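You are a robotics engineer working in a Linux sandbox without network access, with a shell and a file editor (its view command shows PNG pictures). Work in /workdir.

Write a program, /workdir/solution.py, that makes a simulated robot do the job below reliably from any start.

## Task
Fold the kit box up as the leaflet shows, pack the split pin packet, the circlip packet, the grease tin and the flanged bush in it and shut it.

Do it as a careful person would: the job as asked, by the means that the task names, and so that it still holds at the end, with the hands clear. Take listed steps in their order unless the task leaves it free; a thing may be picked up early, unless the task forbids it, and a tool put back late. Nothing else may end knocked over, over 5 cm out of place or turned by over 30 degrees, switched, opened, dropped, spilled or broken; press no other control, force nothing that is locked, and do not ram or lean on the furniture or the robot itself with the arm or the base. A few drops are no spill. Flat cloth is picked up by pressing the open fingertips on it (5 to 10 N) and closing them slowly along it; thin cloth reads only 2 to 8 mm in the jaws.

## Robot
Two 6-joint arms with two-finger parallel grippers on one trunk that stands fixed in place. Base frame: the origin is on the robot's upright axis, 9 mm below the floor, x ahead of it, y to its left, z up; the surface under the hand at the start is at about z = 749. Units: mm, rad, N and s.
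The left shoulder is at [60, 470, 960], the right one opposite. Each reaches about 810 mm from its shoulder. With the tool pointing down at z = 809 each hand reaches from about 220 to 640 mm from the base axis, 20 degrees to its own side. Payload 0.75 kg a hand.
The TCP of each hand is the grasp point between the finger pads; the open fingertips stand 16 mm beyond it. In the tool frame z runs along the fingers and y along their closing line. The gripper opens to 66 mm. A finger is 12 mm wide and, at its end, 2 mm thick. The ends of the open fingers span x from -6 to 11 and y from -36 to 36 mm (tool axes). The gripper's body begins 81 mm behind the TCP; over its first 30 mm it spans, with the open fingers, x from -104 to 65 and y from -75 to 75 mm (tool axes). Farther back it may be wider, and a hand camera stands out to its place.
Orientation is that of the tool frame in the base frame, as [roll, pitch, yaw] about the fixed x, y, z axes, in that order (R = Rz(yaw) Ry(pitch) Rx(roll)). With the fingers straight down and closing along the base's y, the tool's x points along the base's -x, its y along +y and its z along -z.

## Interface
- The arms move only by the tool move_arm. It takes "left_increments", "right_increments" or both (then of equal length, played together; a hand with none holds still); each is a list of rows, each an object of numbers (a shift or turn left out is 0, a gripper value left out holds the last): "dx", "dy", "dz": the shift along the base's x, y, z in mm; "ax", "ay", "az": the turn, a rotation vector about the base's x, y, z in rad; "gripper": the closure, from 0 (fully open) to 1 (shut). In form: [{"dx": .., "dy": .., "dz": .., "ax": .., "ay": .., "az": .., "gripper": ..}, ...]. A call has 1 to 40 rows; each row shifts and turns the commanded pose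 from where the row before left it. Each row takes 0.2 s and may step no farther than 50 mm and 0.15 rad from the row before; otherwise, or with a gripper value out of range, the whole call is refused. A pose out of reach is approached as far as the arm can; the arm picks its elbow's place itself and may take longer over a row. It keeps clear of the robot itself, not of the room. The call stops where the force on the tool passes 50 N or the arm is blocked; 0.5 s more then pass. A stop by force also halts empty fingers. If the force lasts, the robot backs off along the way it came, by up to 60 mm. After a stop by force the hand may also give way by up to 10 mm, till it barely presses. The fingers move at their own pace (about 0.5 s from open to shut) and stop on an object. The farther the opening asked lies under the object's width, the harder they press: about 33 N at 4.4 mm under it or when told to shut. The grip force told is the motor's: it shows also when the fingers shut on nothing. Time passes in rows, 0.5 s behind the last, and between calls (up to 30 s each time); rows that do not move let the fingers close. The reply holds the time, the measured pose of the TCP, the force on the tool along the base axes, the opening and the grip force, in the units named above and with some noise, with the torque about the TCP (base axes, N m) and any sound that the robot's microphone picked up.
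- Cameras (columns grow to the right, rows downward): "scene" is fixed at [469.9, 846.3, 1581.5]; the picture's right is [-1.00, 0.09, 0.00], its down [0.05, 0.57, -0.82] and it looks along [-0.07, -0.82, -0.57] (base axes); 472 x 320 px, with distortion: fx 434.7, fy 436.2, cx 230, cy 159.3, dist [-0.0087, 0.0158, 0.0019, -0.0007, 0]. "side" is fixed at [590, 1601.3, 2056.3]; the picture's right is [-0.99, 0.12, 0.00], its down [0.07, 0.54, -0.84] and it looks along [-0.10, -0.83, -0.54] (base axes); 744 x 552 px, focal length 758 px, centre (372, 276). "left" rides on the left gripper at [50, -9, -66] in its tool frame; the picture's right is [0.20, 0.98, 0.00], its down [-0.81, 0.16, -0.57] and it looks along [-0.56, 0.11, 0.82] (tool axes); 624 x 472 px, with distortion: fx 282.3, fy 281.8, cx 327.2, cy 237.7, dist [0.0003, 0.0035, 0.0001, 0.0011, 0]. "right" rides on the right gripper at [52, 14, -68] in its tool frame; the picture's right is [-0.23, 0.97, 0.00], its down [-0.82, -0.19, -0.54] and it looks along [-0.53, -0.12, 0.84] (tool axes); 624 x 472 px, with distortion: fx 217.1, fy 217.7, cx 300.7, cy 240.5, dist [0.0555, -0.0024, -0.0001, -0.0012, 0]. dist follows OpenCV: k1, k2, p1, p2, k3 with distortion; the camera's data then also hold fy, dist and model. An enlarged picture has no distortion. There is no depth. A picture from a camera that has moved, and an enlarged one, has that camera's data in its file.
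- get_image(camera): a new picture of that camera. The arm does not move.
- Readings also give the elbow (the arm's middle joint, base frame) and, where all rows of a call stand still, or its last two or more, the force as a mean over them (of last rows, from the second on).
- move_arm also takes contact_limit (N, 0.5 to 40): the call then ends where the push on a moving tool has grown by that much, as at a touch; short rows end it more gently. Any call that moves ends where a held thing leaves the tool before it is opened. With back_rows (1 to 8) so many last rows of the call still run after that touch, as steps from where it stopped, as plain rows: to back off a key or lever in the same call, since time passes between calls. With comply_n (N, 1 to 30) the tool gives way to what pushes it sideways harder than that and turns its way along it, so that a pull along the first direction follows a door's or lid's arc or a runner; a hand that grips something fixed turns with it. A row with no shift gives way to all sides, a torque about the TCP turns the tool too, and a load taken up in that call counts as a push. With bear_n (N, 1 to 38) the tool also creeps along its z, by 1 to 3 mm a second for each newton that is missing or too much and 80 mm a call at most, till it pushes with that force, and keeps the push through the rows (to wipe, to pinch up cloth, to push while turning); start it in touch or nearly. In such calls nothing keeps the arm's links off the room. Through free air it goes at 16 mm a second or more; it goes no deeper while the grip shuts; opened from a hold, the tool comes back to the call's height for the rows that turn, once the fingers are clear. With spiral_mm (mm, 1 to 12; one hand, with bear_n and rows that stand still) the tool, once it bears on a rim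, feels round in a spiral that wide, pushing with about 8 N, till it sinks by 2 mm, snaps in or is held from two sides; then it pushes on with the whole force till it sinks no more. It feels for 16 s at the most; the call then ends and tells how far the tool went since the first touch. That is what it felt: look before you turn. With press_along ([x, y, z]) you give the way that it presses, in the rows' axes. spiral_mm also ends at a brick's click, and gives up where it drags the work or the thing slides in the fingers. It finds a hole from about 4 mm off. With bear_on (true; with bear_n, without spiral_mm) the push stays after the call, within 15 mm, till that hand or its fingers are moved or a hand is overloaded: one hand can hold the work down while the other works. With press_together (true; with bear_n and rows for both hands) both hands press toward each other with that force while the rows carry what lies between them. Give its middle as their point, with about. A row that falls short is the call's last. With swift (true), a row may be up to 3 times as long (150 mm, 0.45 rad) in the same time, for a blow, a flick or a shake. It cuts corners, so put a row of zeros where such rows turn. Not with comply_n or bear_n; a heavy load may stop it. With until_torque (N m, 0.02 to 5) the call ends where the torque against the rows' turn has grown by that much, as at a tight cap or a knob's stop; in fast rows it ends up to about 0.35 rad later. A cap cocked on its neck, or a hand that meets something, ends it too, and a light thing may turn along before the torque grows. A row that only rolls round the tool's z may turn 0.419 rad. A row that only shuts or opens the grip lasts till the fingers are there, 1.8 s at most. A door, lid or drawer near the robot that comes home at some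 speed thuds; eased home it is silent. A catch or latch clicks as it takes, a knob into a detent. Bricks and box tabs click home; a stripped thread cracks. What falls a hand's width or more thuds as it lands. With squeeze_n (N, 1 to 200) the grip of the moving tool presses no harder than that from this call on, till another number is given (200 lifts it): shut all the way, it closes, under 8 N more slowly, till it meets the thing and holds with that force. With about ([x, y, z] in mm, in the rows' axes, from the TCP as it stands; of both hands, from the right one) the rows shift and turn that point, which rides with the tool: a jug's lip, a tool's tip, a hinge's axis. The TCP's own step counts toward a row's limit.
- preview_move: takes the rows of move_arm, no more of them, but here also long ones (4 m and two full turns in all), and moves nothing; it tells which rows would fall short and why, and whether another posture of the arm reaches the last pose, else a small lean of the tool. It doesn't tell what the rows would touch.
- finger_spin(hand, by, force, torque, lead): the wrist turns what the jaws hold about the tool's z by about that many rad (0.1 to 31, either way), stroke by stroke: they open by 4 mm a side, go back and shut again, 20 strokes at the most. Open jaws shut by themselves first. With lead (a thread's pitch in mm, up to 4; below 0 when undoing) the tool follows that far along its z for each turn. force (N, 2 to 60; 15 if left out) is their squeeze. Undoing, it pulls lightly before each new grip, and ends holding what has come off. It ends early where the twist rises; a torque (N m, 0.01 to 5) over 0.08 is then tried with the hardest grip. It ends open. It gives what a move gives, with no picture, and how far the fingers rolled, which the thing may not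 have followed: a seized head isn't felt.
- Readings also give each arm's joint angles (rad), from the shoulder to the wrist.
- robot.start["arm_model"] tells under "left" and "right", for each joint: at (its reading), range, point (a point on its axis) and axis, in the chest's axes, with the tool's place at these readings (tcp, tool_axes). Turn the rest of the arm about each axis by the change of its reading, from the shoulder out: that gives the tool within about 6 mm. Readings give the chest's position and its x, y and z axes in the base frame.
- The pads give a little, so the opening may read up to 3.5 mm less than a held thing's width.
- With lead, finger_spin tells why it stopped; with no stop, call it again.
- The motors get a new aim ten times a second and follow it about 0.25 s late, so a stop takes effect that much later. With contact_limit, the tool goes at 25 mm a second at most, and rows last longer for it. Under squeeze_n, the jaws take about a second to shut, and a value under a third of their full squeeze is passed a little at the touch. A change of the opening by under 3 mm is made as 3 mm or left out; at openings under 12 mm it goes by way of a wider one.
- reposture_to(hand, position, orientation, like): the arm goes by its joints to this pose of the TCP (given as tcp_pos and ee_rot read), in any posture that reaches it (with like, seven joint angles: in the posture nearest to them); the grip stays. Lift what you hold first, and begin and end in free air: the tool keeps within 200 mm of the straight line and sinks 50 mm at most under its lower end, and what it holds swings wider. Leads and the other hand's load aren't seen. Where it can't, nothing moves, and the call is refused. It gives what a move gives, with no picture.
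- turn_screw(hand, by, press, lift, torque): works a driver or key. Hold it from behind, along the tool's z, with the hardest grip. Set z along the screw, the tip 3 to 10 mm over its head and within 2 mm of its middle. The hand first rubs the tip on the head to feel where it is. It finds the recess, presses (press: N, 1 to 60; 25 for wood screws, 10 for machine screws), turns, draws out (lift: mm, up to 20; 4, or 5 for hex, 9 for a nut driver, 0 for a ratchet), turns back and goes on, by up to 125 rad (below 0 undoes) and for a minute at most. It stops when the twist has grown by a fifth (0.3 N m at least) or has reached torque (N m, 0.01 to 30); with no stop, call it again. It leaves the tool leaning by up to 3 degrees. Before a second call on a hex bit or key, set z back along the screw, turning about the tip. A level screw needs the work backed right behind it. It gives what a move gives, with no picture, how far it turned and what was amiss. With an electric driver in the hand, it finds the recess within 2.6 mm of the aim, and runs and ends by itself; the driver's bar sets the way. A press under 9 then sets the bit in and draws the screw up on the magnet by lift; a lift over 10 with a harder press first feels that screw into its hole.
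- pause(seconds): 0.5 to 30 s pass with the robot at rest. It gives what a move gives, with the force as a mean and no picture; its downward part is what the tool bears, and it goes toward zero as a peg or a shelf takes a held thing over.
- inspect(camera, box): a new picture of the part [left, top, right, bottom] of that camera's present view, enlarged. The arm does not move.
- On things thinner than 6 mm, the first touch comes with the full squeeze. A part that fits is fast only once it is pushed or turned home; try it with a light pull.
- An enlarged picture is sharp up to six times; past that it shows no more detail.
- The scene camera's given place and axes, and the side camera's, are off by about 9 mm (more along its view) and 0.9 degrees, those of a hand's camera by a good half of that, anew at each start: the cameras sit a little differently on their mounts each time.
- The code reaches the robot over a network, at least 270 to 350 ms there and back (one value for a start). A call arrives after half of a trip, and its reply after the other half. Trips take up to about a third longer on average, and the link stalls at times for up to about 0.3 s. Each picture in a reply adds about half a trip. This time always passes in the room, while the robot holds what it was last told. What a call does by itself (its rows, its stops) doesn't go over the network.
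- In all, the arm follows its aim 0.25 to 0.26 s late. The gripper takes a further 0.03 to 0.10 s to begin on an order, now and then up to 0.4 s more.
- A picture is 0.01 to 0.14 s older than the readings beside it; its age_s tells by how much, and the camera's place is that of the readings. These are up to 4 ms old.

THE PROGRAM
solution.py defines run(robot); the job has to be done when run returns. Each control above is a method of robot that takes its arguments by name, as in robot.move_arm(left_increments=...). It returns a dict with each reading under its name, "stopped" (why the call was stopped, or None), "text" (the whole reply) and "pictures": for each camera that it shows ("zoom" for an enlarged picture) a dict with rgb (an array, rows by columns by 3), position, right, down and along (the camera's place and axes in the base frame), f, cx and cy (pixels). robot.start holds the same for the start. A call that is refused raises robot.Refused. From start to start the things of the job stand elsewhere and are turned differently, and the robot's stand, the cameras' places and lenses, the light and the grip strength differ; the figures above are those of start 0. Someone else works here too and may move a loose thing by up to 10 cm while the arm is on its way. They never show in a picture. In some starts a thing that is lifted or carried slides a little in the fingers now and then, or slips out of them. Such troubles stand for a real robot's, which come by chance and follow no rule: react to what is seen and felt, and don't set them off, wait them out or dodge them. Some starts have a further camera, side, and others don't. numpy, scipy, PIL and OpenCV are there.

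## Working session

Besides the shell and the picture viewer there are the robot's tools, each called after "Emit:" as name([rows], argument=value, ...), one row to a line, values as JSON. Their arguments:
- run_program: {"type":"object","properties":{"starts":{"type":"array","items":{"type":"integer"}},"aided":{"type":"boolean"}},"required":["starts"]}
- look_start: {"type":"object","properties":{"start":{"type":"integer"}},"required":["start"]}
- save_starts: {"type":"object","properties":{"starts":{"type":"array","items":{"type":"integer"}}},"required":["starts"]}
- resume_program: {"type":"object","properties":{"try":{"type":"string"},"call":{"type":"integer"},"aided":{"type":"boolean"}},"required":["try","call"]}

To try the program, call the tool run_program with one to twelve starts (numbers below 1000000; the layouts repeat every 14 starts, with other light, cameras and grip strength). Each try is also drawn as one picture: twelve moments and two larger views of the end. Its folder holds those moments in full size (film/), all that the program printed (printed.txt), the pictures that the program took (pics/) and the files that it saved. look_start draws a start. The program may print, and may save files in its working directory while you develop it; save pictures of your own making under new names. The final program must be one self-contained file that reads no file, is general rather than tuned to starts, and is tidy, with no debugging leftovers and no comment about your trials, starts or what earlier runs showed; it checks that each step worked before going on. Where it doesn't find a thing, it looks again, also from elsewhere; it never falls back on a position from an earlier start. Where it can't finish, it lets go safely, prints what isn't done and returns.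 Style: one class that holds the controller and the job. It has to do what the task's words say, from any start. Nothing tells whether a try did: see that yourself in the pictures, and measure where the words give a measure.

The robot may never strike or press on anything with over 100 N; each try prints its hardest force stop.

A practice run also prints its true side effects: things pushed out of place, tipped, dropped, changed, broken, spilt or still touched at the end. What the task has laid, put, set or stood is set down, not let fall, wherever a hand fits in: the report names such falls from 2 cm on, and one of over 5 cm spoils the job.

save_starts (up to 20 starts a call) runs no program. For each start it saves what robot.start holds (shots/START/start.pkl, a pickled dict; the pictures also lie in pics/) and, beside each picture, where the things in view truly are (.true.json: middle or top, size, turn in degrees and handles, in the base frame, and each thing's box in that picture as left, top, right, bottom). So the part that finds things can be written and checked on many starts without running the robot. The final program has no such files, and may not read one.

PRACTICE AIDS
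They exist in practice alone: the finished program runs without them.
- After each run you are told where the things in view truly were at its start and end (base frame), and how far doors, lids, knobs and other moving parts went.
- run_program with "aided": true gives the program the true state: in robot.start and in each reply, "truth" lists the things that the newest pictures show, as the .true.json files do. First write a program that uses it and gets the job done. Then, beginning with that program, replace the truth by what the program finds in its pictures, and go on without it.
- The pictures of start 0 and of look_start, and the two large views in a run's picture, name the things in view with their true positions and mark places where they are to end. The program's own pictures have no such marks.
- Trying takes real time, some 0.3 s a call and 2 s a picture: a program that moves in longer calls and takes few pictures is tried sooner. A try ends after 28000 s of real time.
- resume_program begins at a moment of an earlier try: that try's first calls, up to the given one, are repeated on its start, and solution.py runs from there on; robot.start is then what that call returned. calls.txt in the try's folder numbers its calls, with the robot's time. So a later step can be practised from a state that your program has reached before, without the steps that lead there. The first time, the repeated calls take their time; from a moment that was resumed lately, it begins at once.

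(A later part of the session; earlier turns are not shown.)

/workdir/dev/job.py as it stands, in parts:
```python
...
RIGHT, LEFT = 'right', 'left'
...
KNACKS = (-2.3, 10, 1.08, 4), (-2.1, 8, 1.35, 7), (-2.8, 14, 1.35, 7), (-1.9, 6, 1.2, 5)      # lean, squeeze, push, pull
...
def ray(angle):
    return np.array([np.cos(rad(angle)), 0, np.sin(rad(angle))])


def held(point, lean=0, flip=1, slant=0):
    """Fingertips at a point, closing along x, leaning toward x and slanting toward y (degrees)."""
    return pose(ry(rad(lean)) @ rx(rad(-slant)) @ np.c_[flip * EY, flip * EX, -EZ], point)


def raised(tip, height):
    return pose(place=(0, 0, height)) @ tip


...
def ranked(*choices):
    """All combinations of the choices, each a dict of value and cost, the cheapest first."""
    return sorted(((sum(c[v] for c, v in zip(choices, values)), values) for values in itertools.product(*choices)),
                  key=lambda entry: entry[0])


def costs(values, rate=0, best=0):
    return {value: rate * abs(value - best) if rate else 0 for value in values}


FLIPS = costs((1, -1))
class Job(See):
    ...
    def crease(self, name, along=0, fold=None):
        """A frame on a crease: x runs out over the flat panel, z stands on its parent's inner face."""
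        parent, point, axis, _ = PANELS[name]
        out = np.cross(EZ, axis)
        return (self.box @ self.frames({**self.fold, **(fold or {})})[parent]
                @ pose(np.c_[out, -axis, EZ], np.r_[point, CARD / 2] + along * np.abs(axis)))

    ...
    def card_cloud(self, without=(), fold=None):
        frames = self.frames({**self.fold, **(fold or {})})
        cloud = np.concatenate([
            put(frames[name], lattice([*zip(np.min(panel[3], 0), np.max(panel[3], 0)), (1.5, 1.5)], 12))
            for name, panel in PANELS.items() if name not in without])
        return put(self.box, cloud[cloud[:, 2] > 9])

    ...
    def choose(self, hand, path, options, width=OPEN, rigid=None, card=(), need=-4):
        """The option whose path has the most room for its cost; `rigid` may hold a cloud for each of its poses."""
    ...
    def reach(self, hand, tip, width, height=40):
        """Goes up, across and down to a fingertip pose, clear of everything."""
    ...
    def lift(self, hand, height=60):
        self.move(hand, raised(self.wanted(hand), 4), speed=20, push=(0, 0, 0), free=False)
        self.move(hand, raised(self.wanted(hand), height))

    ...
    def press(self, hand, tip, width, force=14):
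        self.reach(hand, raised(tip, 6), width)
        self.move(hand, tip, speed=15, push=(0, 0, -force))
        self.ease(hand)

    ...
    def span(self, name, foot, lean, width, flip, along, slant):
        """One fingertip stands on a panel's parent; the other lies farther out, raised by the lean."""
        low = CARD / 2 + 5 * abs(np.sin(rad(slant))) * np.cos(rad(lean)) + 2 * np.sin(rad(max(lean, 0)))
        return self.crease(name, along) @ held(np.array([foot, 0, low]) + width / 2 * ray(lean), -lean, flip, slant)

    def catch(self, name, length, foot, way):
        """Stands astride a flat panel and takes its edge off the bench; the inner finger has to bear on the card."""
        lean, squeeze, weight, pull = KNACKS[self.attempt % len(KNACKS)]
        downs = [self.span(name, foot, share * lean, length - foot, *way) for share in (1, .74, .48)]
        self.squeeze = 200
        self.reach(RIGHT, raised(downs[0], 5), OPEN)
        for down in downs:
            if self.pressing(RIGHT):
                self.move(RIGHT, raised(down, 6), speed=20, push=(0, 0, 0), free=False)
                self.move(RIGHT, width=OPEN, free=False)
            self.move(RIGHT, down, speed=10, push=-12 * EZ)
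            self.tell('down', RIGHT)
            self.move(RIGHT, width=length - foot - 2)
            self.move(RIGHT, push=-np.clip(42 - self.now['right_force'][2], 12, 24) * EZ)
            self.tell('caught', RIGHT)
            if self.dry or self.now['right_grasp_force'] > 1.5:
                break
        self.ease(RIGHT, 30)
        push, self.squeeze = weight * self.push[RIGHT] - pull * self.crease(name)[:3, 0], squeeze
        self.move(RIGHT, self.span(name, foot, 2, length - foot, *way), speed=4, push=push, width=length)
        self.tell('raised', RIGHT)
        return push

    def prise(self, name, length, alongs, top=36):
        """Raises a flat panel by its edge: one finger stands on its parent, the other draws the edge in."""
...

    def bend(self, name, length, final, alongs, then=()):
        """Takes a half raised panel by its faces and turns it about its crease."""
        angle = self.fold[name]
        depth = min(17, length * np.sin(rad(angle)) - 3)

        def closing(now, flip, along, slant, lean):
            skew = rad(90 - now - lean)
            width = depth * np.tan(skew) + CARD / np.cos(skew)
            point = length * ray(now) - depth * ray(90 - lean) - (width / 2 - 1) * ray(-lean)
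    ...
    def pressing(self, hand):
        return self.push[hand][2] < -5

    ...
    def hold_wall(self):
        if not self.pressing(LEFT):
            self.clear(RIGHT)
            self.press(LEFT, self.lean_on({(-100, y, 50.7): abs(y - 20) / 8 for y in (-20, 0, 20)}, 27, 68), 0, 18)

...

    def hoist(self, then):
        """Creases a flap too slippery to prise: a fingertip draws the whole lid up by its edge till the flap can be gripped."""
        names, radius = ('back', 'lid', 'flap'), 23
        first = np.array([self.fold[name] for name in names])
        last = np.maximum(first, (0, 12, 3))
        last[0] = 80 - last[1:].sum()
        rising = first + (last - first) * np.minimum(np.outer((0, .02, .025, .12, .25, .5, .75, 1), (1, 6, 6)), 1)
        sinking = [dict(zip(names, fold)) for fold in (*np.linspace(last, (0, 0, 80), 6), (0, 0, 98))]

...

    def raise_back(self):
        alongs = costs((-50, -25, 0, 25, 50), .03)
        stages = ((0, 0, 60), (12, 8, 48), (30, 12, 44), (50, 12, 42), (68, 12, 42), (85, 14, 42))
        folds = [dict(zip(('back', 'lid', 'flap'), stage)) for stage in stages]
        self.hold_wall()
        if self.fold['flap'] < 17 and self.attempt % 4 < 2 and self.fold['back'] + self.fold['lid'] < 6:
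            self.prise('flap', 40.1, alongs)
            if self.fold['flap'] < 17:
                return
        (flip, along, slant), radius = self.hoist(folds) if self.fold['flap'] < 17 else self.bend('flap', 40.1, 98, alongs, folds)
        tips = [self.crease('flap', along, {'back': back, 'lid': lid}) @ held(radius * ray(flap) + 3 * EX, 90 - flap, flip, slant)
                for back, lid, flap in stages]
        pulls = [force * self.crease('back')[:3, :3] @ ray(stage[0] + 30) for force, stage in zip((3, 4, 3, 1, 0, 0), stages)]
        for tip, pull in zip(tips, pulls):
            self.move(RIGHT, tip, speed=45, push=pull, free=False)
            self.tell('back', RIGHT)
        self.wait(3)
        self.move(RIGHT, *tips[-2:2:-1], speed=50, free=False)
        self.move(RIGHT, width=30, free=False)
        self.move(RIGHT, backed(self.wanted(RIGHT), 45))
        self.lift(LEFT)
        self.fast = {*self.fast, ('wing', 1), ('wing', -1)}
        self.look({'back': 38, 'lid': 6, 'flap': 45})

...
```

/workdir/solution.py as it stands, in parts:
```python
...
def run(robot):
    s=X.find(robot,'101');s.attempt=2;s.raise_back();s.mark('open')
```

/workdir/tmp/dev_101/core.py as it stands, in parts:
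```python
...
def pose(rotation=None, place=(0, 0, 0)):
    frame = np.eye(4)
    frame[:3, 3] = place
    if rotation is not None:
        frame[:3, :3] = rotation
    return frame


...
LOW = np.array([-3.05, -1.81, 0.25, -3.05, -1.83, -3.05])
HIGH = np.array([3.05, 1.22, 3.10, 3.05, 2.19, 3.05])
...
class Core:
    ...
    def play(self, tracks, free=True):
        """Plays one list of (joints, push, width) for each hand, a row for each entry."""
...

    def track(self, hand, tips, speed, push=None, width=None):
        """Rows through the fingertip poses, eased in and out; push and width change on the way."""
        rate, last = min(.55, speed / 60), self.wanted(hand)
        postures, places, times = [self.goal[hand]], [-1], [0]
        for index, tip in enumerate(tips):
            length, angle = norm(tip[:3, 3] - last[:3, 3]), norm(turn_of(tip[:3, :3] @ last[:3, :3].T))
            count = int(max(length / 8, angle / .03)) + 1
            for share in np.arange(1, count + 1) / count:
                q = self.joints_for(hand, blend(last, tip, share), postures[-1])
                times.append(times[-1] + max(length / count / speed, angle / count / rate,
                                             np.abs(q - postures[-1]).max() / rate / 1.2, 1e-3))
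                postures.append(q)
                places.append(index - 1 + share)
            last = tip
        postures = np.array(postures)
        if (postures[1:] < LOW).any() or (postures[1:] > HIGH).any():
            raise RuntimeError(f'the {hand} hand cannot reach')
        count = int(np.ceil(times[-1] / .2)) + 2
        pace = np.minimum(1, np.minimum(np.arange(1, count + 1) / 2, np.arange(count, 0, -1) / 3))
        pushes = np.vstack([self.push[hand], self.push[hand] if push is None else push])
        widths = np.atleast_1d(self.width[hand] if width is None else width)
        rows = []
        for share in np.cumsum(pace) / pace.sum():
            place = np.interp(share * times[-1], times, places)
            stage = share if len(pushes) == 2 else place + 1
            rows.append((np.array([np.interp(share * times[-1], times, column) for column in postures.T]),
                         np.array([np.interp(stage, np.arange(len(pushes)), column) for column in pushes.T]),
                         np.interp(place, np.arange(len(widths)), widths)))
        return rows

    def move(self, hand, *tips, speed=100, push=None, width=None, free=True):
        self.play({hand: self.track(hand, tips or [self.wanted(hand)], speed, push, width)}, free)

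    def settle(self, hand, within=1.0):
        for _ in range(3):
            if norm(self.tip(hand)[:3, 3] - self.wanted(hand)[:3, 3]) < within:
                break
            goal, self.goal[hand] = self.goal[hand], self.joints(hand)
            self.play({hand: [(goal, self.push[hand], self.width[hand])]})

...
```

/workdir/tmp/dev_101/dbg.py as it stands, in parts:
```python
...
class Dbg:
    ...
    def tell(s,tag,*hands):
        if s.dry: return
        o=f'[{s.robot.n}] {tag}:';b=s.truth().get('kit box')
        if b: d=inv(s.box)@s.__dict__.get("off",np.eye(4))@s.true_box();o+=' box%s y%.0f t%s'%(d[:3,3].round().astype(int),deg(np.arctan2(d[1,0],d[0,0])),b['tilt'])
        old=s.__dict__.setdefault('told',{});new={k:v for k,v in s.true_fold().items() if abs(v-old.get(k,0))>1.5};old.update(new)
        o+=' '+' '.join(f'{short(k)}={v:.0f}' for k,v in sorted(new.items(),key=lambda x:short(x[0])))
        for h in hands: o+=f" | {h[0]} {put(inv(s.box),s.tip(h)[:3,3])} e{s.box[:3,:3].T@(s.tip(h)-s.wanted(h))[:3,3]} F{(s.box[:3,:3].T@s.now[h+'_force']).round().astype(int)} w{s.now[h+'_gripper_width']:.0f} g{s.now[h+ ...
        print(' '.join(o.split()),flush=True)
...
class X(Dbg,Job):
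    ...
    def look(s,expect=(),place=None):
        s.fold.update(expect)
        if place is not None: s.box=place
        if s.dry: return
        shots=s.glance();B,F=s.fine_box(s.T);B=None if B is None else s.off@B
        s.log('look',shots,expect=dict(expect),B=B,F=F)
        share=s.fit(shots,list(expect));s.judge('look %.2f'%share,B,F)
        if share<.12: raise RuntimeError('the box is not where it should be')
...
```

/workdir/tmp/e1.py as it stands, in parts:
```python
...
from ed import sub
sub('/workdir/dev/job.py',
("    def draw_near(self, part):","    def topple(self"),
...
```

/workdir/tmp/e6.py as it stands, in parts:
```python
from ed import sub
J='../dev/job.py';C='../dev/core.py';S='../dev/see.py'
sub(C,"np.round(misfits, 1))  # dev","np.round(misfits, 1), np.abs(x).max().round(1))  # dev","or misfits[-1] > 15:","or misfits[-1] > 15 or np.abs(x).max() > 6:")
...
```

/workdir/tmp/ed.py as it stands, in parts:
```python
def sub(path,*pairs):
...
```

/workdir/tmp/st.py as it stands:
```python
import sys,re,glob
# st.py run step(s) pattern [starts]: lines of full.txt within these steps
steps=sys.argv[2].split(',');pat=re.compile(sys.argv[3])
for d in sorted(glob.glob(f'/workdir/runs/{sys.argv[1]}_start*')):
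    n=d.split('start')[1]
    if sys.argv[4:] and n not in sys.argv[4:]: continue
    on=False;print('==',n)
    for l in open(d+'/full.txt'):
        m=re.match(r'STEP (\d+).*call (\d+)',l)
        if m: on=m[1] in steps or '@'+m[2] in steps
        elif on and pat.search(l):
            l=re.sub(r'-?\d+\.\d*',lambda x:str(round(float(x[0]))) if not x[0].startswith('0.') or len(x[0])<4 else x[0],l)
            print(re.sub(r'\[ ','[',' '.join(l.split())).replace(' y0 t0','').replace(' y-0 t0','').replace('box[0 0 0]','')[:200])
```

```bash
cd /workdir; cat runs/104_start239/full.txt | sed 's/ y-\?0 t0//' | cut -c1-150
```

```text
  from (np.float64(0.9196789257327671), '/workdir/runs/101_start239/state_665.pkl')
   choose l ((-100, -20, 50.7), 45, -20, 90) limits 13
   choose r (-1, 0, 22) limits 10
[676] edge: box[-1 0 0] y-1 t0 | r [ -0.1 272.6 3.5] e[-0.1 -2. -0.6] F[ 1 15 1] w42 g7
[677] hoisted: box[ 0 -1 0] y-1 t0 lid=2 | r [ 0.9 272. 14.1] e[ 0.9 -2.4 0.3] F[ 2 16 -2] w42 g7
[678] hoisted: box[ 0 -1 0] y-1 t0 | r [ 0.3 271.8 16.5] e[ 0.3 -2.4 0.2] F[ 6 13 1] w42 g6
[679] hoisted: box[-1 -2 0] y-1 t0 back=11 flap=8 lid=16 | r [ -8.2 237.6 61.7] e[ -8.2 -29. 0.3] F[-1 5 1] w41 g2
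[680] hoisted: box[-1 -2 0] y-1 t0 back=18 flap=5 lid=23 | r [ -9.4 215. 100.4] e[ -9.4 -35.9 -1.6] F[-1 1 -2] w40 g0
[681] hoisted: box[-1 -2 0] y-1 t0 lid=34 | r [ -5.1 196.1 148.3] e[ -5.1 -19.5 0.3] F[-3 2 -2] w40 g1
[682] hoisted: box[-1 -2 0] y-1 t0 back=20 lid=48 | r [ -1.9 158. 179.2] e[-1.9 -9.2 -1.1] F[-3 2 -1] w40 g0
[683] hoisted: box[-1 -2 0] y-1 t0 back=4 | r [ -0.7 102. 202. ] e[-0.7 -7.6 -0.1] F[ 0 0 -2] w40 g0
[685] pinched: box[-1 -2 0] y-1 t0 lid=17 | r [ -0.6 126.4 200.3] e[-0.6 -0.3 -0.5] F[3 0 0] w0 g24
ERROR RuntimeError('the right hand has no hold') [('run', 6), ('raise_back', 718), ('hoist', 702), ('check_grip', 111)]
```

```bash
cd /workdir; python - <<'E'
import sys;sys.path.insert(0,'tmp')
from ed import sub
sub('dev/job.py',
("    def hoist(self, then):","        tips = [self.crease('flap', along, {'back': back, 'lid': lid}) @ held(radius"),
'''    def raise_back(self):
        alongs = costs((-50, -25, 0, 25, 50), .03)
        self.hold_wall()
        if self.fold['flap'] < 17:
            self.prise('flap', 40.1, alongs)
        if self.fold['flap'] < 17:
            return
        stages = ((0, 0, 60), (12, 8, 48), (30, 12, 44), (50, 12, 42), (68, 12, 42), (85, 14, 42))
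        (flip, along, slant), radius = self.bend('flap', 40.1, 98, alongs, [dict(zip(('back', 'lid', 'flap'), stage)) for stage in stages])
''',
("    def catch(self, name, length, foot, way):","            self.tell('down', RIGHT)"),
'''    def undercut(self, name, length, flip, along, slant):
        """Lifts the card a little by a panel's edge, which then rides up the outer finger; returns that finger's pull."""
        def path(side):
            stages = (8, -.8, 10, 0), (0, -.8, 10, 0), (0, 10, 10, 0), (0, 12, 10, side), (-3, 33, 20, side), (0, 15, 3, slant)
            return [self.crease(name, along) @ held((length + x, 0, z) - OPEN / 2 * ray(-lean), lean, flip, tilt) for x, z, lean, tilt in stages]
        tips, pull = path(*self.choose(RIGHT, path, ranked(costs((-22, 22))))), -10 * self.crease(name)[:3, 0]
        self.press(RIGHT, tips[0], OPEN, 3)
        self.move(RIGHT, tips[1], speed=10, push=pull - 4 * EZ)
        self.move(RIGHT, *tips[2:], speed=30, push=[pull] * 4)
        self.tell('undercut', RIGHT)
        return pull

    def catch(self, name, length, foot, way):
        """Stands astride a flat panel and takes its edge off the bench; the inner finger has to bear on the card."""
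        lean, squeeze, weight, pull = KNACKS[self.attempt % len(KNACKS)]
        downs = [self.span(name, foot, share * lean, length - foot, *way) for share in (1, .74, .48)]
        self.squeeze, drawn = 200, 0
        if name == 'flap' and self.attempt % 4:
            downs, drawn = downs[2:], self.undercut(name, length, *way)
        else:
            self.reach(RIGHT, raised(downs[0], 5), OPEN)
        for down in downs:
            if self.pressing(RIGHT):
                self.move(RIGHT, raised(down, 6), speed=20, push=(0, 0, 0), free=False)
                self.move(RIGHT, width=OPEN, free=False)
            self.move(RIGHT, down, speed=10, push=drawn - 12 * EZ)
''',
"self.move(RIGHT, push=-np.clip(42 - self.now['right_force'][2], 12, 24) * EZ)","self.move(RIGHT, push=drawn - np.clip(42 - self.now['right_force'][2], 12, 24) * EZ)",
"weight * self.push[RIGHT] - pull","weight * self.push[RIGHT] * EZ - pull")
E
sed -i 's/s.attempt=2/s.attempt=1/' solution.py
```

```text
(no output)
```

Emit:
resume_program(try="101_start239", call=665, aided=true)

```text
start 239: the program ran to its end; ended at 1549 s after 28 calls; force stops 0; side effects: kit box left side is still touched; picture: runs/105_start239/film.png
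truly, at the start (base frame, mm): kit box middle [300.0, -205.0, 748.0], turned -140.0 degrees; split pin packet middle [506.0, 13.0, 759.0], turned 25.0 degrees; kit box inside top [301.0, -207.0, 749.0], turned -140.0 degrees; circlip packet middle [454.0, -49.0, 759.0], turned 122.0 degrees; grease tin middle [459.0, 66.0, 759.0], turned -58.0 degrees; flanged bush middle [370.0, 21.0, 758.0], turned 106.0 degrees; kit box left front ear middle [334.0, -50.0, 748.0], turned to -0.0 degrees (shut 90.0, open 0.0); kit box back wall middle [362.0, -279.0, 748.0], turned to -0.0 degrees (shut 90.0, open 0.0); service kit tray middle [453.0, 21.0, 753.0], turned -146.0 degrees; kit box left back ear middle [458.0, -198.0, 748.0], turned to 0.0 degrees (shut 90.0, open 0.0); kit box left side middle [397.0, -124.0, 748.0], turned to 0.0 degrees (shut 90.0, open 0.0); kit box lid middle [420.0, -349.0, 748.0], turned to 0.0 degrees (shut 90.0, open 0.0); kit box left lid wing middle [511.0, -277.0, 748.0], turned to 0.0 degrees (shut 90.0, open 0.0); kit box right back ear middle [265.0, -359.0, 748.0], turned to 0.0 degrees (shut 90.0, open 0.0); kit box inner wall middle [203.0, -89.0, 748.0], turned to -0.0 degrees (shut 90.0, open 0.0); kit box wall top middle [220.0, -110.0, 748.0], turned to -0.0 degrees (shut 90.0, open 0.0)
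truly, at the end (base frame, mm): kit box middle [307.0, -175.0, 748.0], turned -147.0 degrees; split pin packet middle [507.0, 18.0, 759.0], turned 26.0 degrees; kit box inside top [308.0, -176.0, 749.0], turned -147.0 degrees; circlip packet middle [457.0, -45.0, 759.0], turned 124.0 degrees; grease tin middle [460.0, 71.0, 759.0], turned -57.0 degrees; flanged bush middle [371.0, 24.0, 758.0], turned 108.0 degrees; kit box left side middle [392.0, -118.0, 772.0], turned to 89.2 degrees (shut 90.0, open 0.0); kit box left front ear middle [330.0, -77.0, 773.0], turned to 89.6 degrees (shut 90.0, open 0.0); kit box lid flap middle [458.0, -403.0, 748.0], turned to 0.1 degrees (shut 90.0, open 0.0); kit box left back ear middle [410.0, -194.0, 773.0], turned to 79.5 degrees (shut 90.0, open 0.0); kit box wall top middle [269.0, -117.0, 797.0], turned to 89.4 degrees (shut 90.0, open 0.0); kit box inner wall middle [271.0, -121.0, 773.0], turned to 89.8 degrees (shut 90.0, open 0.0); kit box front wall middle [267.0, -115.0, 772.0], turned to 89.4 degrees (shut 90.0, open 0.0); kit box left lid wing middle [490.0, -282.0, 766.0], turned to 100.4 degrees (shut 90.0, open 0.0); kit box lid middle [410.0, -331.0, 748.0], turned to -0.0 degrees (shut 90.0, open 0.0); kit box back wall middle [360.0, -255.0, 748.0], turned to 0.0 degrees (shut 90.0, open 0.0)
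truly, parts that move: kit box left front ear turns from 90 (shut) to 0 (open) degrees: -0 at the start, -0 to 89.6 on the way, 89.6 at the end; kit box back wall turns from 90 (shut) to 0 (open) degrees: -0 at the start, -0.1 to 1 on the way, 0 at the end; kit box left back ear turns from 90 (shut) to 0 (open) degrees: 0 at the start, 0 to 79.5 on the way, 79.5 at the end; kit box left side turns from 90 (shut) to 0 (open) degrees: 0 at the start, 0 to 89.2 on the way, 89.2 at the end; kit box lid turns from 90 (shut) to 0 (open) degrees: 0 at the start, 0 to 4.4 on the way, -0 at the end; kit box left lid wing turns from 90 (shut) to 0 (open) degrees: 0 at the start, 0 to 100.5 on the way, 100.4 at the end; kit box right back ear turns from 90 (shut) to 0 (open) degrees: 0 at the start, 0 to 79.1 on the way, 79.1 at the end; kit box inner wall turns from 90 (shut) to 0 (open) degrees: -0 at the start, -0 to 89.8 on the way, 89.8 at the end
```

```bash
cd /workdir; cat runs/105_start239/full.txt | sed 's/ y-\?0 t0//' | cut -c1-150
```

```text
  from (np.float64(0.9196789257327671), '/workdir/runs/101_start239/state_665.pkl')
   choose l ((-100, -20, 50.7), 45, -20, -90) limits 14
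   choose r (-1, -25, 0)  18
   choose r (-22,)  18
[677] undercut: box[-1 -2 0] y-1 t0 lid=4 | r [-24.2 259. 19.4] e[ 0.8 -2.3 1.2] F[ 5 11 2] w66 g1
[678] down: box[ 0 -2 0] y-1 t0 lid=-0 | r [-22.2 259. 0.7] e[ 2.8 -6.3 -1.8] F[ 0 12 11] w66 g1
[680] caught: box[ 0 -2 0] y-2 t0 | r [-22. 262.1 0.5] e[ 3. -3.2 -2. ] F[ 1 16 28] w59 g12
[681] raised: box[-1 -3 0] y-2 t0 flap=4 | r [-21.8 261.9 1.8] e[ 3.2 -3.4 -2.3] F[-4 12 23] w59 g7
[682] prised: box[-1 -3 0] y-2 t0 flap=0 | r [-21.8 249.9 5.9] e[ 3.2 -13.1 -4.5] F[-4 9 24] w40 g0
[683] prised: box[-1 -3 0] y-2 t0 | r [-22.1 248.7 8.5] e[ 2.9 -12.5 -5.2] F[-2 7 26] w40 g0
[684] prised: box[-1 -3 0] y-2 t0 | r [-21.9 246.2 13.2] e[ 3.1 -10.7 -5.9] F[-3 7 24] w39 g0
[693] look 0.59: box[0 0 0]
MARK open 693
```

```bash
cd /workdir; python - <<'E'
import sys;sys.path.insert(0,'tmp')
from ed import sub
sub('dev/job.py',
("        def path(side):\n            stages = (8, -.8","        self.tell('undercut', RIGHT)"),
'''        def path(side):
            stages = ((8, -.8, 5, 0, 8), (0, -.8, 5, 0, 8), (0, 10, 3, 0, 8), (0, 10, 3, 22 * side, 8), (-3, 30, 22, 22 * side, 0), (0, 15, 3, slant, 0))
            return [self.crease(name, along) @ pose(rz(-side * rad(twist)), (length + x, 0, z)) @ held(-OPEN / 2 * ray(-lean), lean, flip, tilt)
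                    for x, z, lean, tilt, twist in stages]
        tips, pull = path(*self.choose(RIGHT, path, ranked(FLIPS))), -10 * self.crease(name)[:3, 0]
        self.press(RIGHT, tips[0], OPEN, 3)
        self.move(RIGHT, tips[1], speed=10, push=pull - 4 * EZ)
        for tip in tips[2:]:
            self.move(RIGHT, tip, speed=30, push=pull)
    ''')
E
```

```text
(no output)
```

Emit:
resume_program(try="101_start239", call=665, aided=true)

```text
start 239: the program ran to its end; ended at 1603 s after 54 calls; force stops 0; side effects: none; picture: runs/106_start239/film.png
truly, at the start (base frame, mm): kit box middle [300.0, -205.0, 748.0], turned -140.0 degrees; split pin packet middle [506.0, 13.0, 759.0], turned 25.0 degrees; kit box inside top [301.0, -207.0, 749.0], turned -140.0 degrees; circlip packet middle [454.0, -49.0, 759.0], turned 122.0 degrees; grease tin middle [459.0, 66.0, 759.0], turned -58.0 degrees; flanged bush middle [370.0, 21.0, 758.0], turned 106.0 degrees; kit box left front ear middle [334.0, -50.0, 748.0], turned to -0.0 degrees (shut 90.0, open 0.0); kit box back wall middle [362.0, -279.0, 748.0], turned to -0.0 degrees (shut 90.0, open 0.0); service kit tray middle [453.0, 21.0, 753.0], turned -146.0 degrees; kit box left back ear middle [458.0, -198.0, 748.0], turned to 0.0 degrees (shut 90.0, open 0.0); kit box left side middle [397.0, -124.0, 748.0], turned to 0.0 degrees (shut 90.0, open 0.0); kit box lid middle [420.0, -349.0, 748.0], turned to 0.0 degrees (shut 90.0, open 0.0); kit box left lid wing middle [511.0, -277.0, 748.0], turned to 0.0 degrees (shut 90.0, open 0.0); kit box right back ear middle [265.0, -359.0, 748.0], turned to 0.0 degrees (shut 90.0, open 0.0); kit box inner wall middle [203.0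, -89.0, 748.0], turned to -0.0 degrees (shut 90.0, open 0.0); kit box wall top middle [220.0, -110.0, 748.0], turned to -0.0 degrees (shut 90.0, open 0.0)
truly, at the end (base frame, mm): kit box middle [306.0, -163.0, 748.0], turned -153.0 degrees; split pin packet middle [507.0, 18.0, 759.0], turned 26.0 degrees; kit box inside top [307.0, -164.0, 749.0], turned -153.0 degrees; circlip packet middle [457.0, -45.0, 759.0], turned 124.0 degrees; grease tin middle [460.0, 71.0, 759.0], turned -57.0 degrees; flanged bush middle [371.0, 24.0, 758.0], turned 108.0 degrees; kit box left side middle [398.0, -117.0, 772.0], turned to 89.0 degrees (shut 90.0, open 0.0); kit box left front ear middle [341.0, -69.0, 773.0], turned to 89.6 degrees (shut 90.0, open 0.0); kit box lid flap middle [399.0, -348.0, 886.0], turned to 52.2 degrees (shut 90.0, open 0.0); kit box left back ear middle [405.0, -193.0, 773.0], turned to 83.6 degrees (shut 90.0, open 0.0); kit box wall top middle [276.0, -101.0, 797.0], turned to 86.9 degrees (shut 90.0, open 0.0); kit box inner wall middle [278.0, -105.0, 773.0], turned to 92.3 degrees (shut 90.0, open 0.0); kit box front wall middle [274.0, -98.0, 772.0], turned to 89.4 degrees (shut 90.0, open 0.0); kit box left lid wing middle [458.0, -255.0, 835.0], turned to 100.2 degrees (shut 90.0, open 0.0); kit box back wall middle [348.0, -245.0, 761.0], turned to 32.2 degrees (shut 90.0, open 0.0); kit box lid middle [379.0, -307.0, 820.0], turned to 11.6 degrees (shut 90.0, open 0.0)
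truly, parts that move: kit box left front ear turns from 90 (shut) to 0 (open) degrees: -0 at the start, -0 to 89.6 on the way, 89.6 at the end; kit box back wall turns from 90 (shut) to 0 (open) degrees: -0 at the start, -0.1 to 76.7 on the way, 32.2 at the end; kit box left back ear turns from 90 (shut) to 0 (open) degrees: 0 at the start, 0 to 88.5 on the way, 83.6 at the end; kit box left side turns from 90 (shut) to 0 (open) degrees: 0 at the start, 0 to 89.2 on the way, 89 at the end; kit box lid turns from 90 (shut) to 0 (open) degrees: 0 at the start, 0 to 33.4 on the way, 11.6 at the end; kit box left lid wing turns from 90 (shut) to 0 (open) degrees: 0 at the start, 0 to 100.5 on the way, 100.2 at the end; kit box right back ear turns from 90 (shut) to 0 (open) degrees: 0 at the start, 0 to 79.1 on the way, 79.1 at the end; kit box inner wall turns from 90 (shut) to 0 (open) degrees: -0 at the start, -0 to 92.7 on the way, 92.3 at the end
```

```bash
cd /workdir; cat runs/106_start239/full.txt | sed 's/ y-\?0 t0//' | cut -c1-150
```

```text
  from (np.float64(0.9196789257327671), '/workdir/runs/101_start239/state_665.pkl')
   choose l ((-100, -20, 50.7), 45, -20, -90) limits 14
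   choose r (-1, -25, 0)  18
   choose r (1,)  18
[677] undercut: box[-1 -2 0] y-1 t0 lid=2 | r [-27.1 260.3 12.7] e[ 2.5 -1.3 -0.6] F[-1 14 -2] w66 g0
[678] undercut: box[-1 -2 0] y-1 t0 | r [-27.6 260.2 12.9] e[ 2. -1.5 -0.3] F[ 6 13 1] w66 g1
[679] undercut: box[-1 -2 0] y-1 t0 back=10 flap=2 lid=11 | r [-35.9 227.7 45.2] e[-10.9 -33. 1.4] F[4 2 1] w66 g0
[680] undercut: box[ 0 -4 0] y-2 t0 back=-0 flap=44 lid=17 | r [-38. 223.1 21.3] e[-13. -38.2 3. ] F[-6 1 2] w66 g0
[681] down: box[ 0 -4 0] y-2 t0 flap=68 lid=1 | r [-31.1 227.8 1.5] e[ -6.1 -37.5 -1. ] F[ 2 0 21] w66 g1
[683] caught: box[ 0 -4 0] y-2 t0 flap=74 | r [-31.2 230.5 0.7] e[ -6.2 -34.8 -1.8] F[ 3 1 30] w56 g1
[684] raised: box[ 0 -4 0] y-2 t0 flap=83 | r [-30.7 230.4 1.2] e[ -5.7 -34.9 -2.9] F[-3 -1 30] w47 g6
[685] prised: box[ 0 -4 0] y-2 t0 flap=102 | r [-30.2 229.2 6. ] e[ -5.2 -33.8 -4.4] F[-3 -1 28] w44 g6
[686] prised: box[ 0 -4 0] y-2 t0 flap=110 | r [-30.2 227.7 8.4] e[ -5.2 -33.5 -5.2] F[ 0 -1 30] w41 g4
[687] prised: box[ 0 -4 0] y-2 t0 flap=118 | r [-30.3 224.8 12.8] e[ -5.3 -32.1 -6.3] F[ 1 -3 30] w39 g0
[696] look 0.51 BAD flap 39/66: box[ 0 -1 0] flap=66 lid=3
   choose r (-1, -25, 0, 10)  18
[702] pinched: box[ 0 -1 0] flap=77 | r [-26.7 256.4 25.1] e[-1.7 -1.3 0.8] F[-6 2 -1] w2 g33
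[703] bent: box[ 0 -1 0] y-1 t0 flap=95 | r [-26.3 250.3 25.6] e[-1.3 -0.6 1.2] F[-5 2 0] w2 g33
[704] back: box[ 0 -1 2] y-1 t1 flap=58 lid=1 | r [-26.8 262.9 21.7] e[-1.8 -5.9 0.2] F[ 3 -7 1] w2 g33
[705] back: box[0 0 1] y0 t1 back=11 flap=45 lid=11 | r [-27.8 250. 79.1] e[-2.8 -6.5 -0.7] F[-6 -5 -5] w2 g33
[706] back: box[ 2 -3 3] y-2 t2 back=21 flap=40 lid=24 | r [-24.3 211. 134.9] e[ 0.7 -6.2 -5.5] F[-6 -3 -8] w2 g33
[707] back: box[ 4 -7 7] y-4 t4 Lbe=83 back=32 flap=37 inner=93 lid=33 top=87 | r [-23.5 157.9 173.8] e[ 1.5 -3.7 -8.3] F[-4 -1 -8] w2 g33
[708] back: box[ 5 -8 5] y-5 t3 Lbe=87 back=60 flap=40 lid=21 | r [-24.7 101. 195.8] e[ 0.3 -0.4 -5.3] F[ 0 1 -6] w2 g33
[709] back: box[ 5 -8 4] y-5 t2 back=76 flap=41 | r [-26.8 41.8 195.9] e[-1.8 5.3 -4. ] F[-2 3 -4] w2 g33
[719] look 0.54: box[0 0 0] Lbe=84 back=32 flap=52 lid=12
MARK open 719
```

```bash
cd /workdir; python - <<'E'
import sys;sys.path.insert(0,'tmp')
from ed import sub
sub('dev/job.py',
("        tips, pull = path(*self.choose(RIGHT, path, ranked(FLIPS)))","    def catch("),
'''        tips, inward = path(*self.choose(RIGHT, path, ranked(FLIPS))), -self.crease(name)[:3, 0]
        self.press(RIGHT, tips[0], OPEN, 3)
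        self.move(RIGHT, tips[1], speed=10, push=8 * inward - 4 * EZ)
        for tip, force in zip(tips[2:], (8, 8, 5, 7)):
            self.move(RIGHT, tip, speed=30, push=force * inward)
            self.tell('undercut', RIGHT)
        return self.push[RIGHT]

''')
E
```

```text
(no output)
```

Emit:
resume_program(try="101_start239", call=665, aided=true)

```text
start 239: the program ran to its end; ended at 1553 s after 30 calls; force stops 0; side effects: kit box left side is still touched; picture: runs/107_start239/film.png
truly, at the start (base frame, mm): kit box middle [300.0, -205.0, 748.0], turned -140.0 degrees; split pin packet middle [506.0, 13.0, 759.0], turned 25.0 degrees; kit box inside top [301.0, -207.0, 749.0], turned -140.0 degrees; circlip packet middle [454.0, -49.0, 759.0], turned 122.0 degrees; grease tin middle [459.0, 66.0, 759.0], turned -58.0 degrees; flanged bush middle [370.0, 21.0, 758.0], turned 106.0 degrees; kit box left front ear middle [334.0, -50.0, 748.0], turned to -0.0 degrees (shut 90.0, open 0.0); kit box back wall middle [362.0, -279.0, 748.0], turned to -0.0 degrees (shut 90.0, open 0.0); service kit tray middle [453.0, 21.0, 753.0], turned -146.0 degrees; kit box left back ear middle [458.0, -198.0, 748.0], turned to 0.0 degrees (shut 90.0, open 0.0); kit box left side middle [397.0, -124.0, 748.0], turned to 0.0 degrees (shut 90.0, open 0.0); kit box lid middle [420.0, -349.0, 748.0], turned to 0.0 degrees (shut 90.0, open 0.0); kit box left lid wing middle [511.0, -277.0, 748.0], turned to 0.0 degrees (shut 90.0, open 0.0); kit box right back ear middle [265.0, -359.0, 748.0], turned to 0.0 degrees (shut 90.0, open 0.0); kit box inner wall middle [203.0, -89.0, 748.0], turned to -0.0 degrees (shut 90.0, open 0.0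); kit box wall top middle [220.0, -110.0, 748.0], turned to -0.0 degrees (shut 90.0, open 0.0)
truly, at the end (base frame, mm): kit box middle [308.0, -175.0, 748.0], turned -146.0 degrees; split pin packet middle [507.0, 18.0, 759.0], turned 26.0 degrees; kit box inside top [309.0, -177.0, 749.0], turned -146.0 degrees; circlip packet middle [457.0, -45.0, 759.0], turned 124.0 degrees; grease tin middle [460.0, 71.0, 759.0], turned -57.0 degrees; flanged bush middle [371.0, 24.0, 758.0], turned 108.0 degrees; kit box left side middle [392.0, -118.0, 772.0], turned to 89.2 degrees (shut 90.0, open 0.0); kit box lid flap middle [455.0, -395.0, 765.0], turned to 57.9 degrees (shut 90.0, open 0.0); kit box left front ear middle [330.0, -78.0, 773.0], turned to 89.6 degrees (shut 90.0, open 0.0); kit box left back ear middle [411.0, -194.0, 773.0], turned to 79.5 degrees (shut 90.0, open 0.0); kit box wall top middle [269.0, -118.0, 797.0], turned to 89.4 degrees (shut 90.0, open 0.0); kit box inner wall middle [272.0, -122.0, 773.0], turned to 89.8 degrees (shut 90.0, open 0.0); kit box lid middle [412.0, -331.0, 748.0], turned to -0.0 degrees (shut 90.0, open 0.0); kit box left lid wing middle [491.0, -281.0, 766.0], turned to 100.4 degrees (shut 90.0, open 0.0); kit box front wall middle [268.0, -116.0, 772.0], turned to 89.4 degrees (shut 90.0, open 0.0); kit box back wall middle [361.0, -255.0, 748.0], turned to 0.0 degrees (shut 90.0, open 0.0)
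truly, parts that move: kit box left front ear turns from 90 (shut) to 0 (open) degrees: -0 at the start, -0 to 89.6 on the way, 89.6 at the end; kit box back wall turns from 90 (shut) to 0 (open) degrees: -0 at the start, -0.1 to 8.2 on the way, 0 at the end; kit box left back ear turns from 90 (shut) to 0 (open) degrees: 0 at the start, 0 to 79.5 on the way, 79.5 at the end; kit box left side turns from 90 (shut) to 0 (open) degrees: 0 at the start, 0 to 89.2 on the way, 89.2 at the end; kit box lid turns from 90 (shut) to 0 (open) degrees: 0 at the start, 0 to 11.7 on the way, -0 at the end; kit box left lid wing turns from 90 (shut) to 0 (open) degrees: 0 at the start, 0 to 100.5 on the way, 100.4 at the end; kit box right back ear turns from 90 (shut) to 0 (open) degrees: 0 at the start, 0 to 79.1 on the way, 79.1 at the end; kit box inner wall turns from 90 (shut) to 0 (open) degrees: -0 at the start, -0 to 89.8 on the way, 89.8 at the end
```

```bash
cd /workdir; cat runs/107_start239/full.txt | sed 's/ y-\?0 t0//' | cut -c1-150
```

```text
  from (np.float64(0.9196789257327671), '/workdir/runs/101_start239/state_665.pkl')
   choose l ((-100, -20, 50.7), 45, -20, -90) limits 14
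   choose r (-1, -25, 0)  18
   choose r (1,)  18
[676] undercut: box[ 0 -1 0] y-1 t0 lid=2 | r [-27.1 260.6 12.8] e[ 2.5 -1.1 -0.4] F[-1 11 -2] w66 g0
[677] undercut: box[ 0 -1 0] y-1 t0 | r [-27.6 260.6 12.5] e[ 2. -1.1 -0.7] F[ 6 10 2] w66 g1
[678] undercut: box[ 0 -1 0] y-1 t0 back=8 lid=7 | r [-30.7 244.3 44.3] e[ -5.7 -16.4 0.5] F[4 0 0] w66 g1
[679] undercut: box[-1 -2 0] y-1 t0 back=1 flap=23 lid=12 | r [-30.4 244.6 20. ] e[ -5.4 -16.7 1.7] F[-3 6 1] w66 g1
[680] down: box[-1 -2 0] y-1 t0 flap=44 lid=0 | r [-25.9 245.5 0.9] e[ -0.9 -19.8 -1.6] F[ 2 2 19] w66 g0
[682] caught: box[-1 -2 0] y-1 t0 flap=50 | r [-26. 246.4 0.3] e[ -1. -18.9 -2.2] F[ 0 4 24] w58 g5
[683] raised: box[-1 -2 0] y-1 t0 flap=77 | r [-26.2 238.4 1.6] e[ -1.2 -26.9 -2.5] F[ 0 1 32] w42 g4
[684] prised: box[-1 -2 0] y-1 t0 flap=90 | r [-25.9 237.6 5.7] e[ -0.9 -25.4 -4.6] F[-1 3 31] w40 g0
[685] prised: box[-1 -2 0] y-1 t0 flap=96 | r [-26. 236.5 8.2] e[ -1. -24.8 -5.5] F[ 0 3 32] w40 g0
[686] prised: box[-1 -2 0] y-1 t0 flap=106 | r [-25.9 234.2 13.1] e[ -0.9 -22.7 -6. ] F[ 0 2 28] w39 g0
[695] look 0.47 BAD flap -0/58: box[-1 -1 0] flap=58
MARK open 695
```

```bash
cd /workdir; python - <<'E'
import sys;sys.path.insert(0,'tmp')
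from ed import sub
sub('dev/job.py',
("    def undercut(self","    def catch("),"",
("        self.squeeze, drawn = 200, 0","        for down in downs:"),
"""        self.squeeze = 200
        self.reach(RIGHT, raised(downs[0], 5), OPEN)
""",
"push=drawn - 12 * EZ","push=-12 * EZ",
"push=drawn - np.clip(42","push=-np.clip(42",
"weight * self.push[RIGHT] * EZ - pull","weight * self.push[RIGHT] - pull",
"    def bend(self, name",
'''    def undercut(self, name, length, alongs):
        """Raises a panel too slippery to prise: its edge rides up the outer finger, then the inner one presses its parent down."""
        stages = ((8, -.8, 5, 0, 8), (0, -.8, 5, 0, 8), (0, 10, 3, 0, 8), (0, 10, 3, 22, 8), (-3, 30, 24, 22, 0),
                  (-17, 15, 3, 0, 0), (-20, 1.5, 0, 0, 0), (-14, 6, 0, 0, 0), (6, 12, 0, 0, 0))

        def path(flip, along, side):
            return [self.crease(name, along) @ pose(rz(-side * rad(twist)), (length + x, 0, z)) @ held(-OPEN / 2 * ray(-lean), lean, flip, side * slant)
                    for x, z, lean, slant, twist in stages]
        tips = path(*self.choose(RIGHT, path, ranked(FLIPS, alongs, FLIPS), card=self.card_cloud([name])))
        inward = -self.crease(name)[:3, 0]
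        self.press(RIGHT, tips[0], OPEN, 3)
        self.move(RIGHT, tips[1], speed=10, push=8 * inward - 4 * EZ)
        self.move(RIGHT, *tips[2:5], speed=25, push=np.outer((8, 8, 5.5), inward))
        self.tell('undercut', RIGHT)
        self.move(RIGHT, *tips[5:7], speed=25, push=3 * inward - np.outer((3, 12), EZ))
        self.tell('undercut', RIGHT)
        self.move(RIGHT, *tips[7:], speed=20, push=np.zeros((2, 3)), free=False)
        self.lift(RIGHT)
        self.look({name: 23})

    def bend(self, name''',
"            self.prise('flap', 40.1, alongs)","            (self.undercut if self.attempt % 2 else self.prise)('flap', 40.1, alongs)")
E
```

```text
(no output)
```

Emit:
resume_program(try="101_start239", call=665, aided=true)

```text
start 239: the program ran to its end; ended at 1581 s after 42 calls; force stops 0; side effects: none; picture: runs/108_start239/film.png
truly, at the start (base frame, mm): kit box middle [300.0, -205.0, 748.0], turned -140.0 degrees; split pin packet middle [506.0, 13.0, 759.0], turned 25.0 degrees; kit box inside top [301.0, -207.0, 749.0], turned -140.0 degrees; circlip packet middle [454.0, -49.0, 759.0], turned 122.0 degrees; grease tin middle [459.0, 66.0, 759.0], turned -58.0 degrees; flanged bush middle [370.0, 21.0, 758.0], turned 106.0 degrees; kit box left front ear middle [334.0, -50.0, 748.0], turned to -0.0 degrees (shut 90.0, open 0.0); kit box back wall middle [362.0, -279.0, 748.0], turned to -0.0 degrees (shut 90.0, open 0.0); service kit tray middle [453.0, 21.0, 753.0], turned -146.0 degrees; kit box left back ear middle [458.0, -198.0, 748.0], turned to 0.0 degrees (shut 90.0, open 0.0); kit box left side middle [397.0, -124.0, 748.0], turned to 0.0 degrees (shut 90.0, open 0.0); kit box lid middle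 [420.0, -349.0, 748.0], turned to 0.0 degrees (shut 90.0, open 0.0); kit box left lid wing middle [511.0, -277.0, 748.0], turned to 0.0 degrees (shut 90.0, open 0.0); kit box right back ear middle [265.0, -359.0, 748.0], turned to 0.0 degrees (shut 90.0, open 0.0); kit box inner wall middle [203.0, -89.0, 748.0], turned to -0.0 degrees (shut 90.0, open 0.0); kit box wall top middle [220.0, -110.0, 748.0], turned to -0.0 degrees (shut 90.0, open 0.0)
truly, at the end (base frame, mm): kit box middle [302.0, -170.0, 748.0], turned -149.0 degrees; split pin packet middle [507.0, 18.0, 759.0], turned 26.0 degrees; kit box inside top [303.0, -172.0, 749.0], turned -149.0 degrees; circlip packet middle [457.0, -45.0, 759.0], turned 124.0 degrees; grease tin middle [460.0, 71.0, 759.0], turned -57.0 degrees; flanged bush middle [371.0, 24.0, 758.0], turned 108.0 degrees; kit box left side middle [390.0, -118.0, 772.0], turned to 89.0 degrees (shut 90.0, open 0.0); kit box left front ear middle [330.0, -74.0, 773.0], turned to 89.6 degrees (shut 90.0, open 0.0); kit box lid flap middle [406.0, -344.0, 893.0], turned to 42.7 degrees (shut 90.0, open 0.0); kit box left back ear middle [403.0, -193.0, 773.0], turned to 83.9 degrees (shut 90.0, open 0.0); kit box wall top middle [267.0, -111.0, 797.0], turned to 87.5 degrees (shut 90.0, open 0.0); kit box inner wall middle [269.0, -115.0, 773.0], turned to 91.6 degrees (shut 90.0, open 0.0); kit box front wall middle [266.0, -108.0, 772.0], turned to 89.4 degrees (shut 90.0, open 0.0); kit box left lid wing middle [458.0, -248.0, 838.0], turned to 100.4 degrees (shut 90.0, open 0.0); kit box back wall middle [349.0, -249.0, 761.0], turned to 33.8 degrees (shut 90.0, open 0.0); kit box lid middle [383.0, -306.0, 824.0], turned to 13.5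 degrees (shut 90.0, open 0.0)
truly, parts that move: kit box left front ear turns from 90 (shut) to 0 (open) degrees: -0 at the start, -0 to 89.6 on the way, 89.6 at the end; kit box back wall turns from 90 (shut) to 0 (open) degrees: -0 at the start, -0.1 to 74.5 on the way, 33.8 at the end; kit box left back ear turns from 90 (shut) to 0 (open) degrees: 0 at the start, 0 to 88.4 on the way, 83.9 at the end; kit box left side turns from 90 (shut) to 0 (open) degrees: 0 at the start, 0 to 89.2 on the way, 89 at the end; kit box lid turns from 90 (shut) to 0 (open) degrees: 0 at the start, 0 to 35.9 on the way, 13.5 at the end; kit box left lid wing turns from 90 (shut) to 0 (open) degrees: 0 at the start, 0 to 100.5 on the way, 100.4 at the end; kit box right back ear turns from 90 (shut) to 0 (open) degrees: 0 at the start, 0 to 79.1 on the way, 79.1 at the end; kit box inner wall turns from 90 (shut) to 0 (open) degrees: -0 at the start, -0 to 91.6 on the way, 91.6 at the end
```

```bash
cd /workdir; cat runs/108_start239/full.txt | sed 's/ y-\?0 t0//' | cut -c1-150; python tmp/st.py 101 15,15 . 251 | head -16
```

```text
  from (np.float64(0.9196789257327671), '/workdir/runs/101_start239/state_665.pkl')
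   choose l ((-100, -20, 50.7), 45, -20, -90) limits 14
   choose r (-1, 0, 1)  18
[677] undercut: box[-1 -4 0] y-1 t0 back=8 lid=7 | r [ -6.8 242.3 44.4] e[ -6.8 -18.9 -0.5] F[4 0 0] w66 g1
[678] undercut: box[-1 -4 0] y-2 t0 back=-0 flap=48 lid=0 | r [ 3.1 241.7 1.4] e[ 3.1 0.4 -1.6] F[-1 6 17] w66 g1
[685] look 0.65: box[ 0 -1 0] flap=22
   choose r (-1, -25, 0, 10)  18
[690] pinched: box[ 0 -1 0] flap=78 | r [-25.2 259.1 29.2] e[-0.2 0.6 0.2] F[-3 2 0] w2 g33
[691] bent: box[ 0 -1 0] flap=97 | r [-25.5 249.9 30. ] e[-0.5 -0.4 0.9] F[-5 1 -2] w2 g33
[692] back: box[-1 0 0] y1 t0 flap=59 | r [-26.2 268.4 25.5] e[-1.2 -2.7 -0.1] F[ 3 -6 1] w2 g33
[693] back: box[0 1 0] y1 t0 back=13 flap=47 lid=7 | r [-26.3 255.7 83.3] e[-1.3 -2.6 -0.9] F[-6 -3 -4] w2 g33
[694] back: box[ 1 -1 2] y-0 t1 back=21 flap=41 lid=23 | r [-25.6 214.7 141.2] e[-0.6 -2.8 -4. ] F[-5 -2 -7] w2 g33
[695] back: box[ 3 -4 5] y-2 t3 Lbe=83 back=31 flap=36 inner=91 lid=36 top=88 | r [-25. 157.5 180.2] e[-0. -3. -6.5] F[-4 -1 -8] w2 g33
[696] back: box[ 3 -5 4] y-2 t2 Lbe=87 back=56 flap=38 lid=26 | r [-25.6 98.5 201.1] e[-0.6 -0.4 -4. ] F[ 1 2 -4] w2 g33
[697] back: box[ 3 -5 2] y-2 t2 Lbe=88 back=74 | r [-25.9 36. 199.8] e[-0.9 3.2 -3. ] F[ 1 3 -3] w2 g33
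[707] look 0.53: box[ 0 -1 0] Lbe=84 back=34 flap=43 lid=14
MARK open 707
== 251
move to [302 -236] -145 [-99, (2, -99), (2, 8)]
choose r (('side', -1), -40, 1, 0) thing 18
[626] carried: box[1 9 0] y-18 t0 | r [-110 2 30] e[0 0 0] F[4 0 1] w2 g16
[631] look 0.51: 
choose l ((-55, -63, 53), 50, 20, 90) thing 4
choose r (75, 30, 10, 0) 18
[638] lid:  lid=51 | r [74 -10 119 ] e[-1 0 1] F[0 2 3] w0 g21 | l [-56 -55 49] e[-1 -2 -3] F[-1 -2 15] w0 g0
shut the lid: the left hand cannot reach
[649] look 0.22 BAD lid 28/40: box[1 0 0] lid=40
choose r (0, 0) 18
[659] review:  back=45 flap=44 lid=26
choose l ((-55, -63, 53), 60, -10, 90) thing 6
{'thing': 202, 'limits': 7, 'platform': 7}
shut the lid: the right hand has no room
[668] look 0.56: 
```

```bash
cd /workdir
python - <<'E'
import sys;sys.path.insert(0,'tmp')
from ed import sub
sub('dev/core.py',
"    def track(self, hand, tips, speed, push=None, width=None):","    def track(self, hand, tips, speed, push=None, width=None, slack=.02):",
("        postures = np.array(postures)\n","            raise RuntimeError(f'the {hand} hand cannot reach')"),
"""        asked, postures = postures, np.clip(postures, LOW, HIGH)
        if np.abs(postures - asked)[1:].max() > slack:
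""",
"    def settle(self",
'''    def withdraw(self, hand, *tips, speed=100):
        """A move away from the work, in which a joint may stay at its limit."""
        self.play({hand: self.track(hand, tips, speed, slack=np.inf)})

    def settle(self''')
E
grep -n "backed(\|raised(self.wanted" dev/job.py
```

```text
26:def backed(tip, way):
171:        self.move(hand, raised(self.wanted(hand), 4), speed=20, push=(0, 0, 0), free=False)
172:        self.move(hand, raised(self.wanted(hand), height))
318:        self.move(RIGHT, backed(self.wanted(RIGHT), 45))
420:        self.move(RIGHT, raised(self.wanted(RIGHT), 50))
574:        self.move(LEFT, backed(raised(self.wanted(LEFT), 10), 50))
645:        self.move(RIGHT, backed(self.wanted(RIGHT), 60))
710:        self.move(RIGHT, backed(self.wanted(RIGHT), 45))
752:        self.move(LEFT, raised(self.wanted(LEFT), 10), backed(raised(self.wanted(LEFT), 10), 60), speed=40)
821:            self.move(LEFT, raised(self.wanted(LEFT), 3), speed=10, width=self.width[LEFT] + 10, push=(0, 0, 0), free=False)
822:            self.move(LEFT, backed(self.wanted(LEFT), 70), speed=40)
1068:            return [tip, backed(tip, 90), raised(tip, 70)]
1130:                self.move(hand, raised(self.wanted(hand), 30), speed=50, push=(0, 0, 0), free=False)
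1196:            return [*tips, backed(tips[-1], 60), raised(tips[0], 50)]
1221:        self.reach(hand, backed(take, 90), OPEN, 0)
1256:            for way in (backed(raised(self.tip(hand), 25), 35), raised(self.tip(hand), 50)):
1259:                    self.move(hand, raised(self.wanted(hand), 5), width=width, free=False)
```

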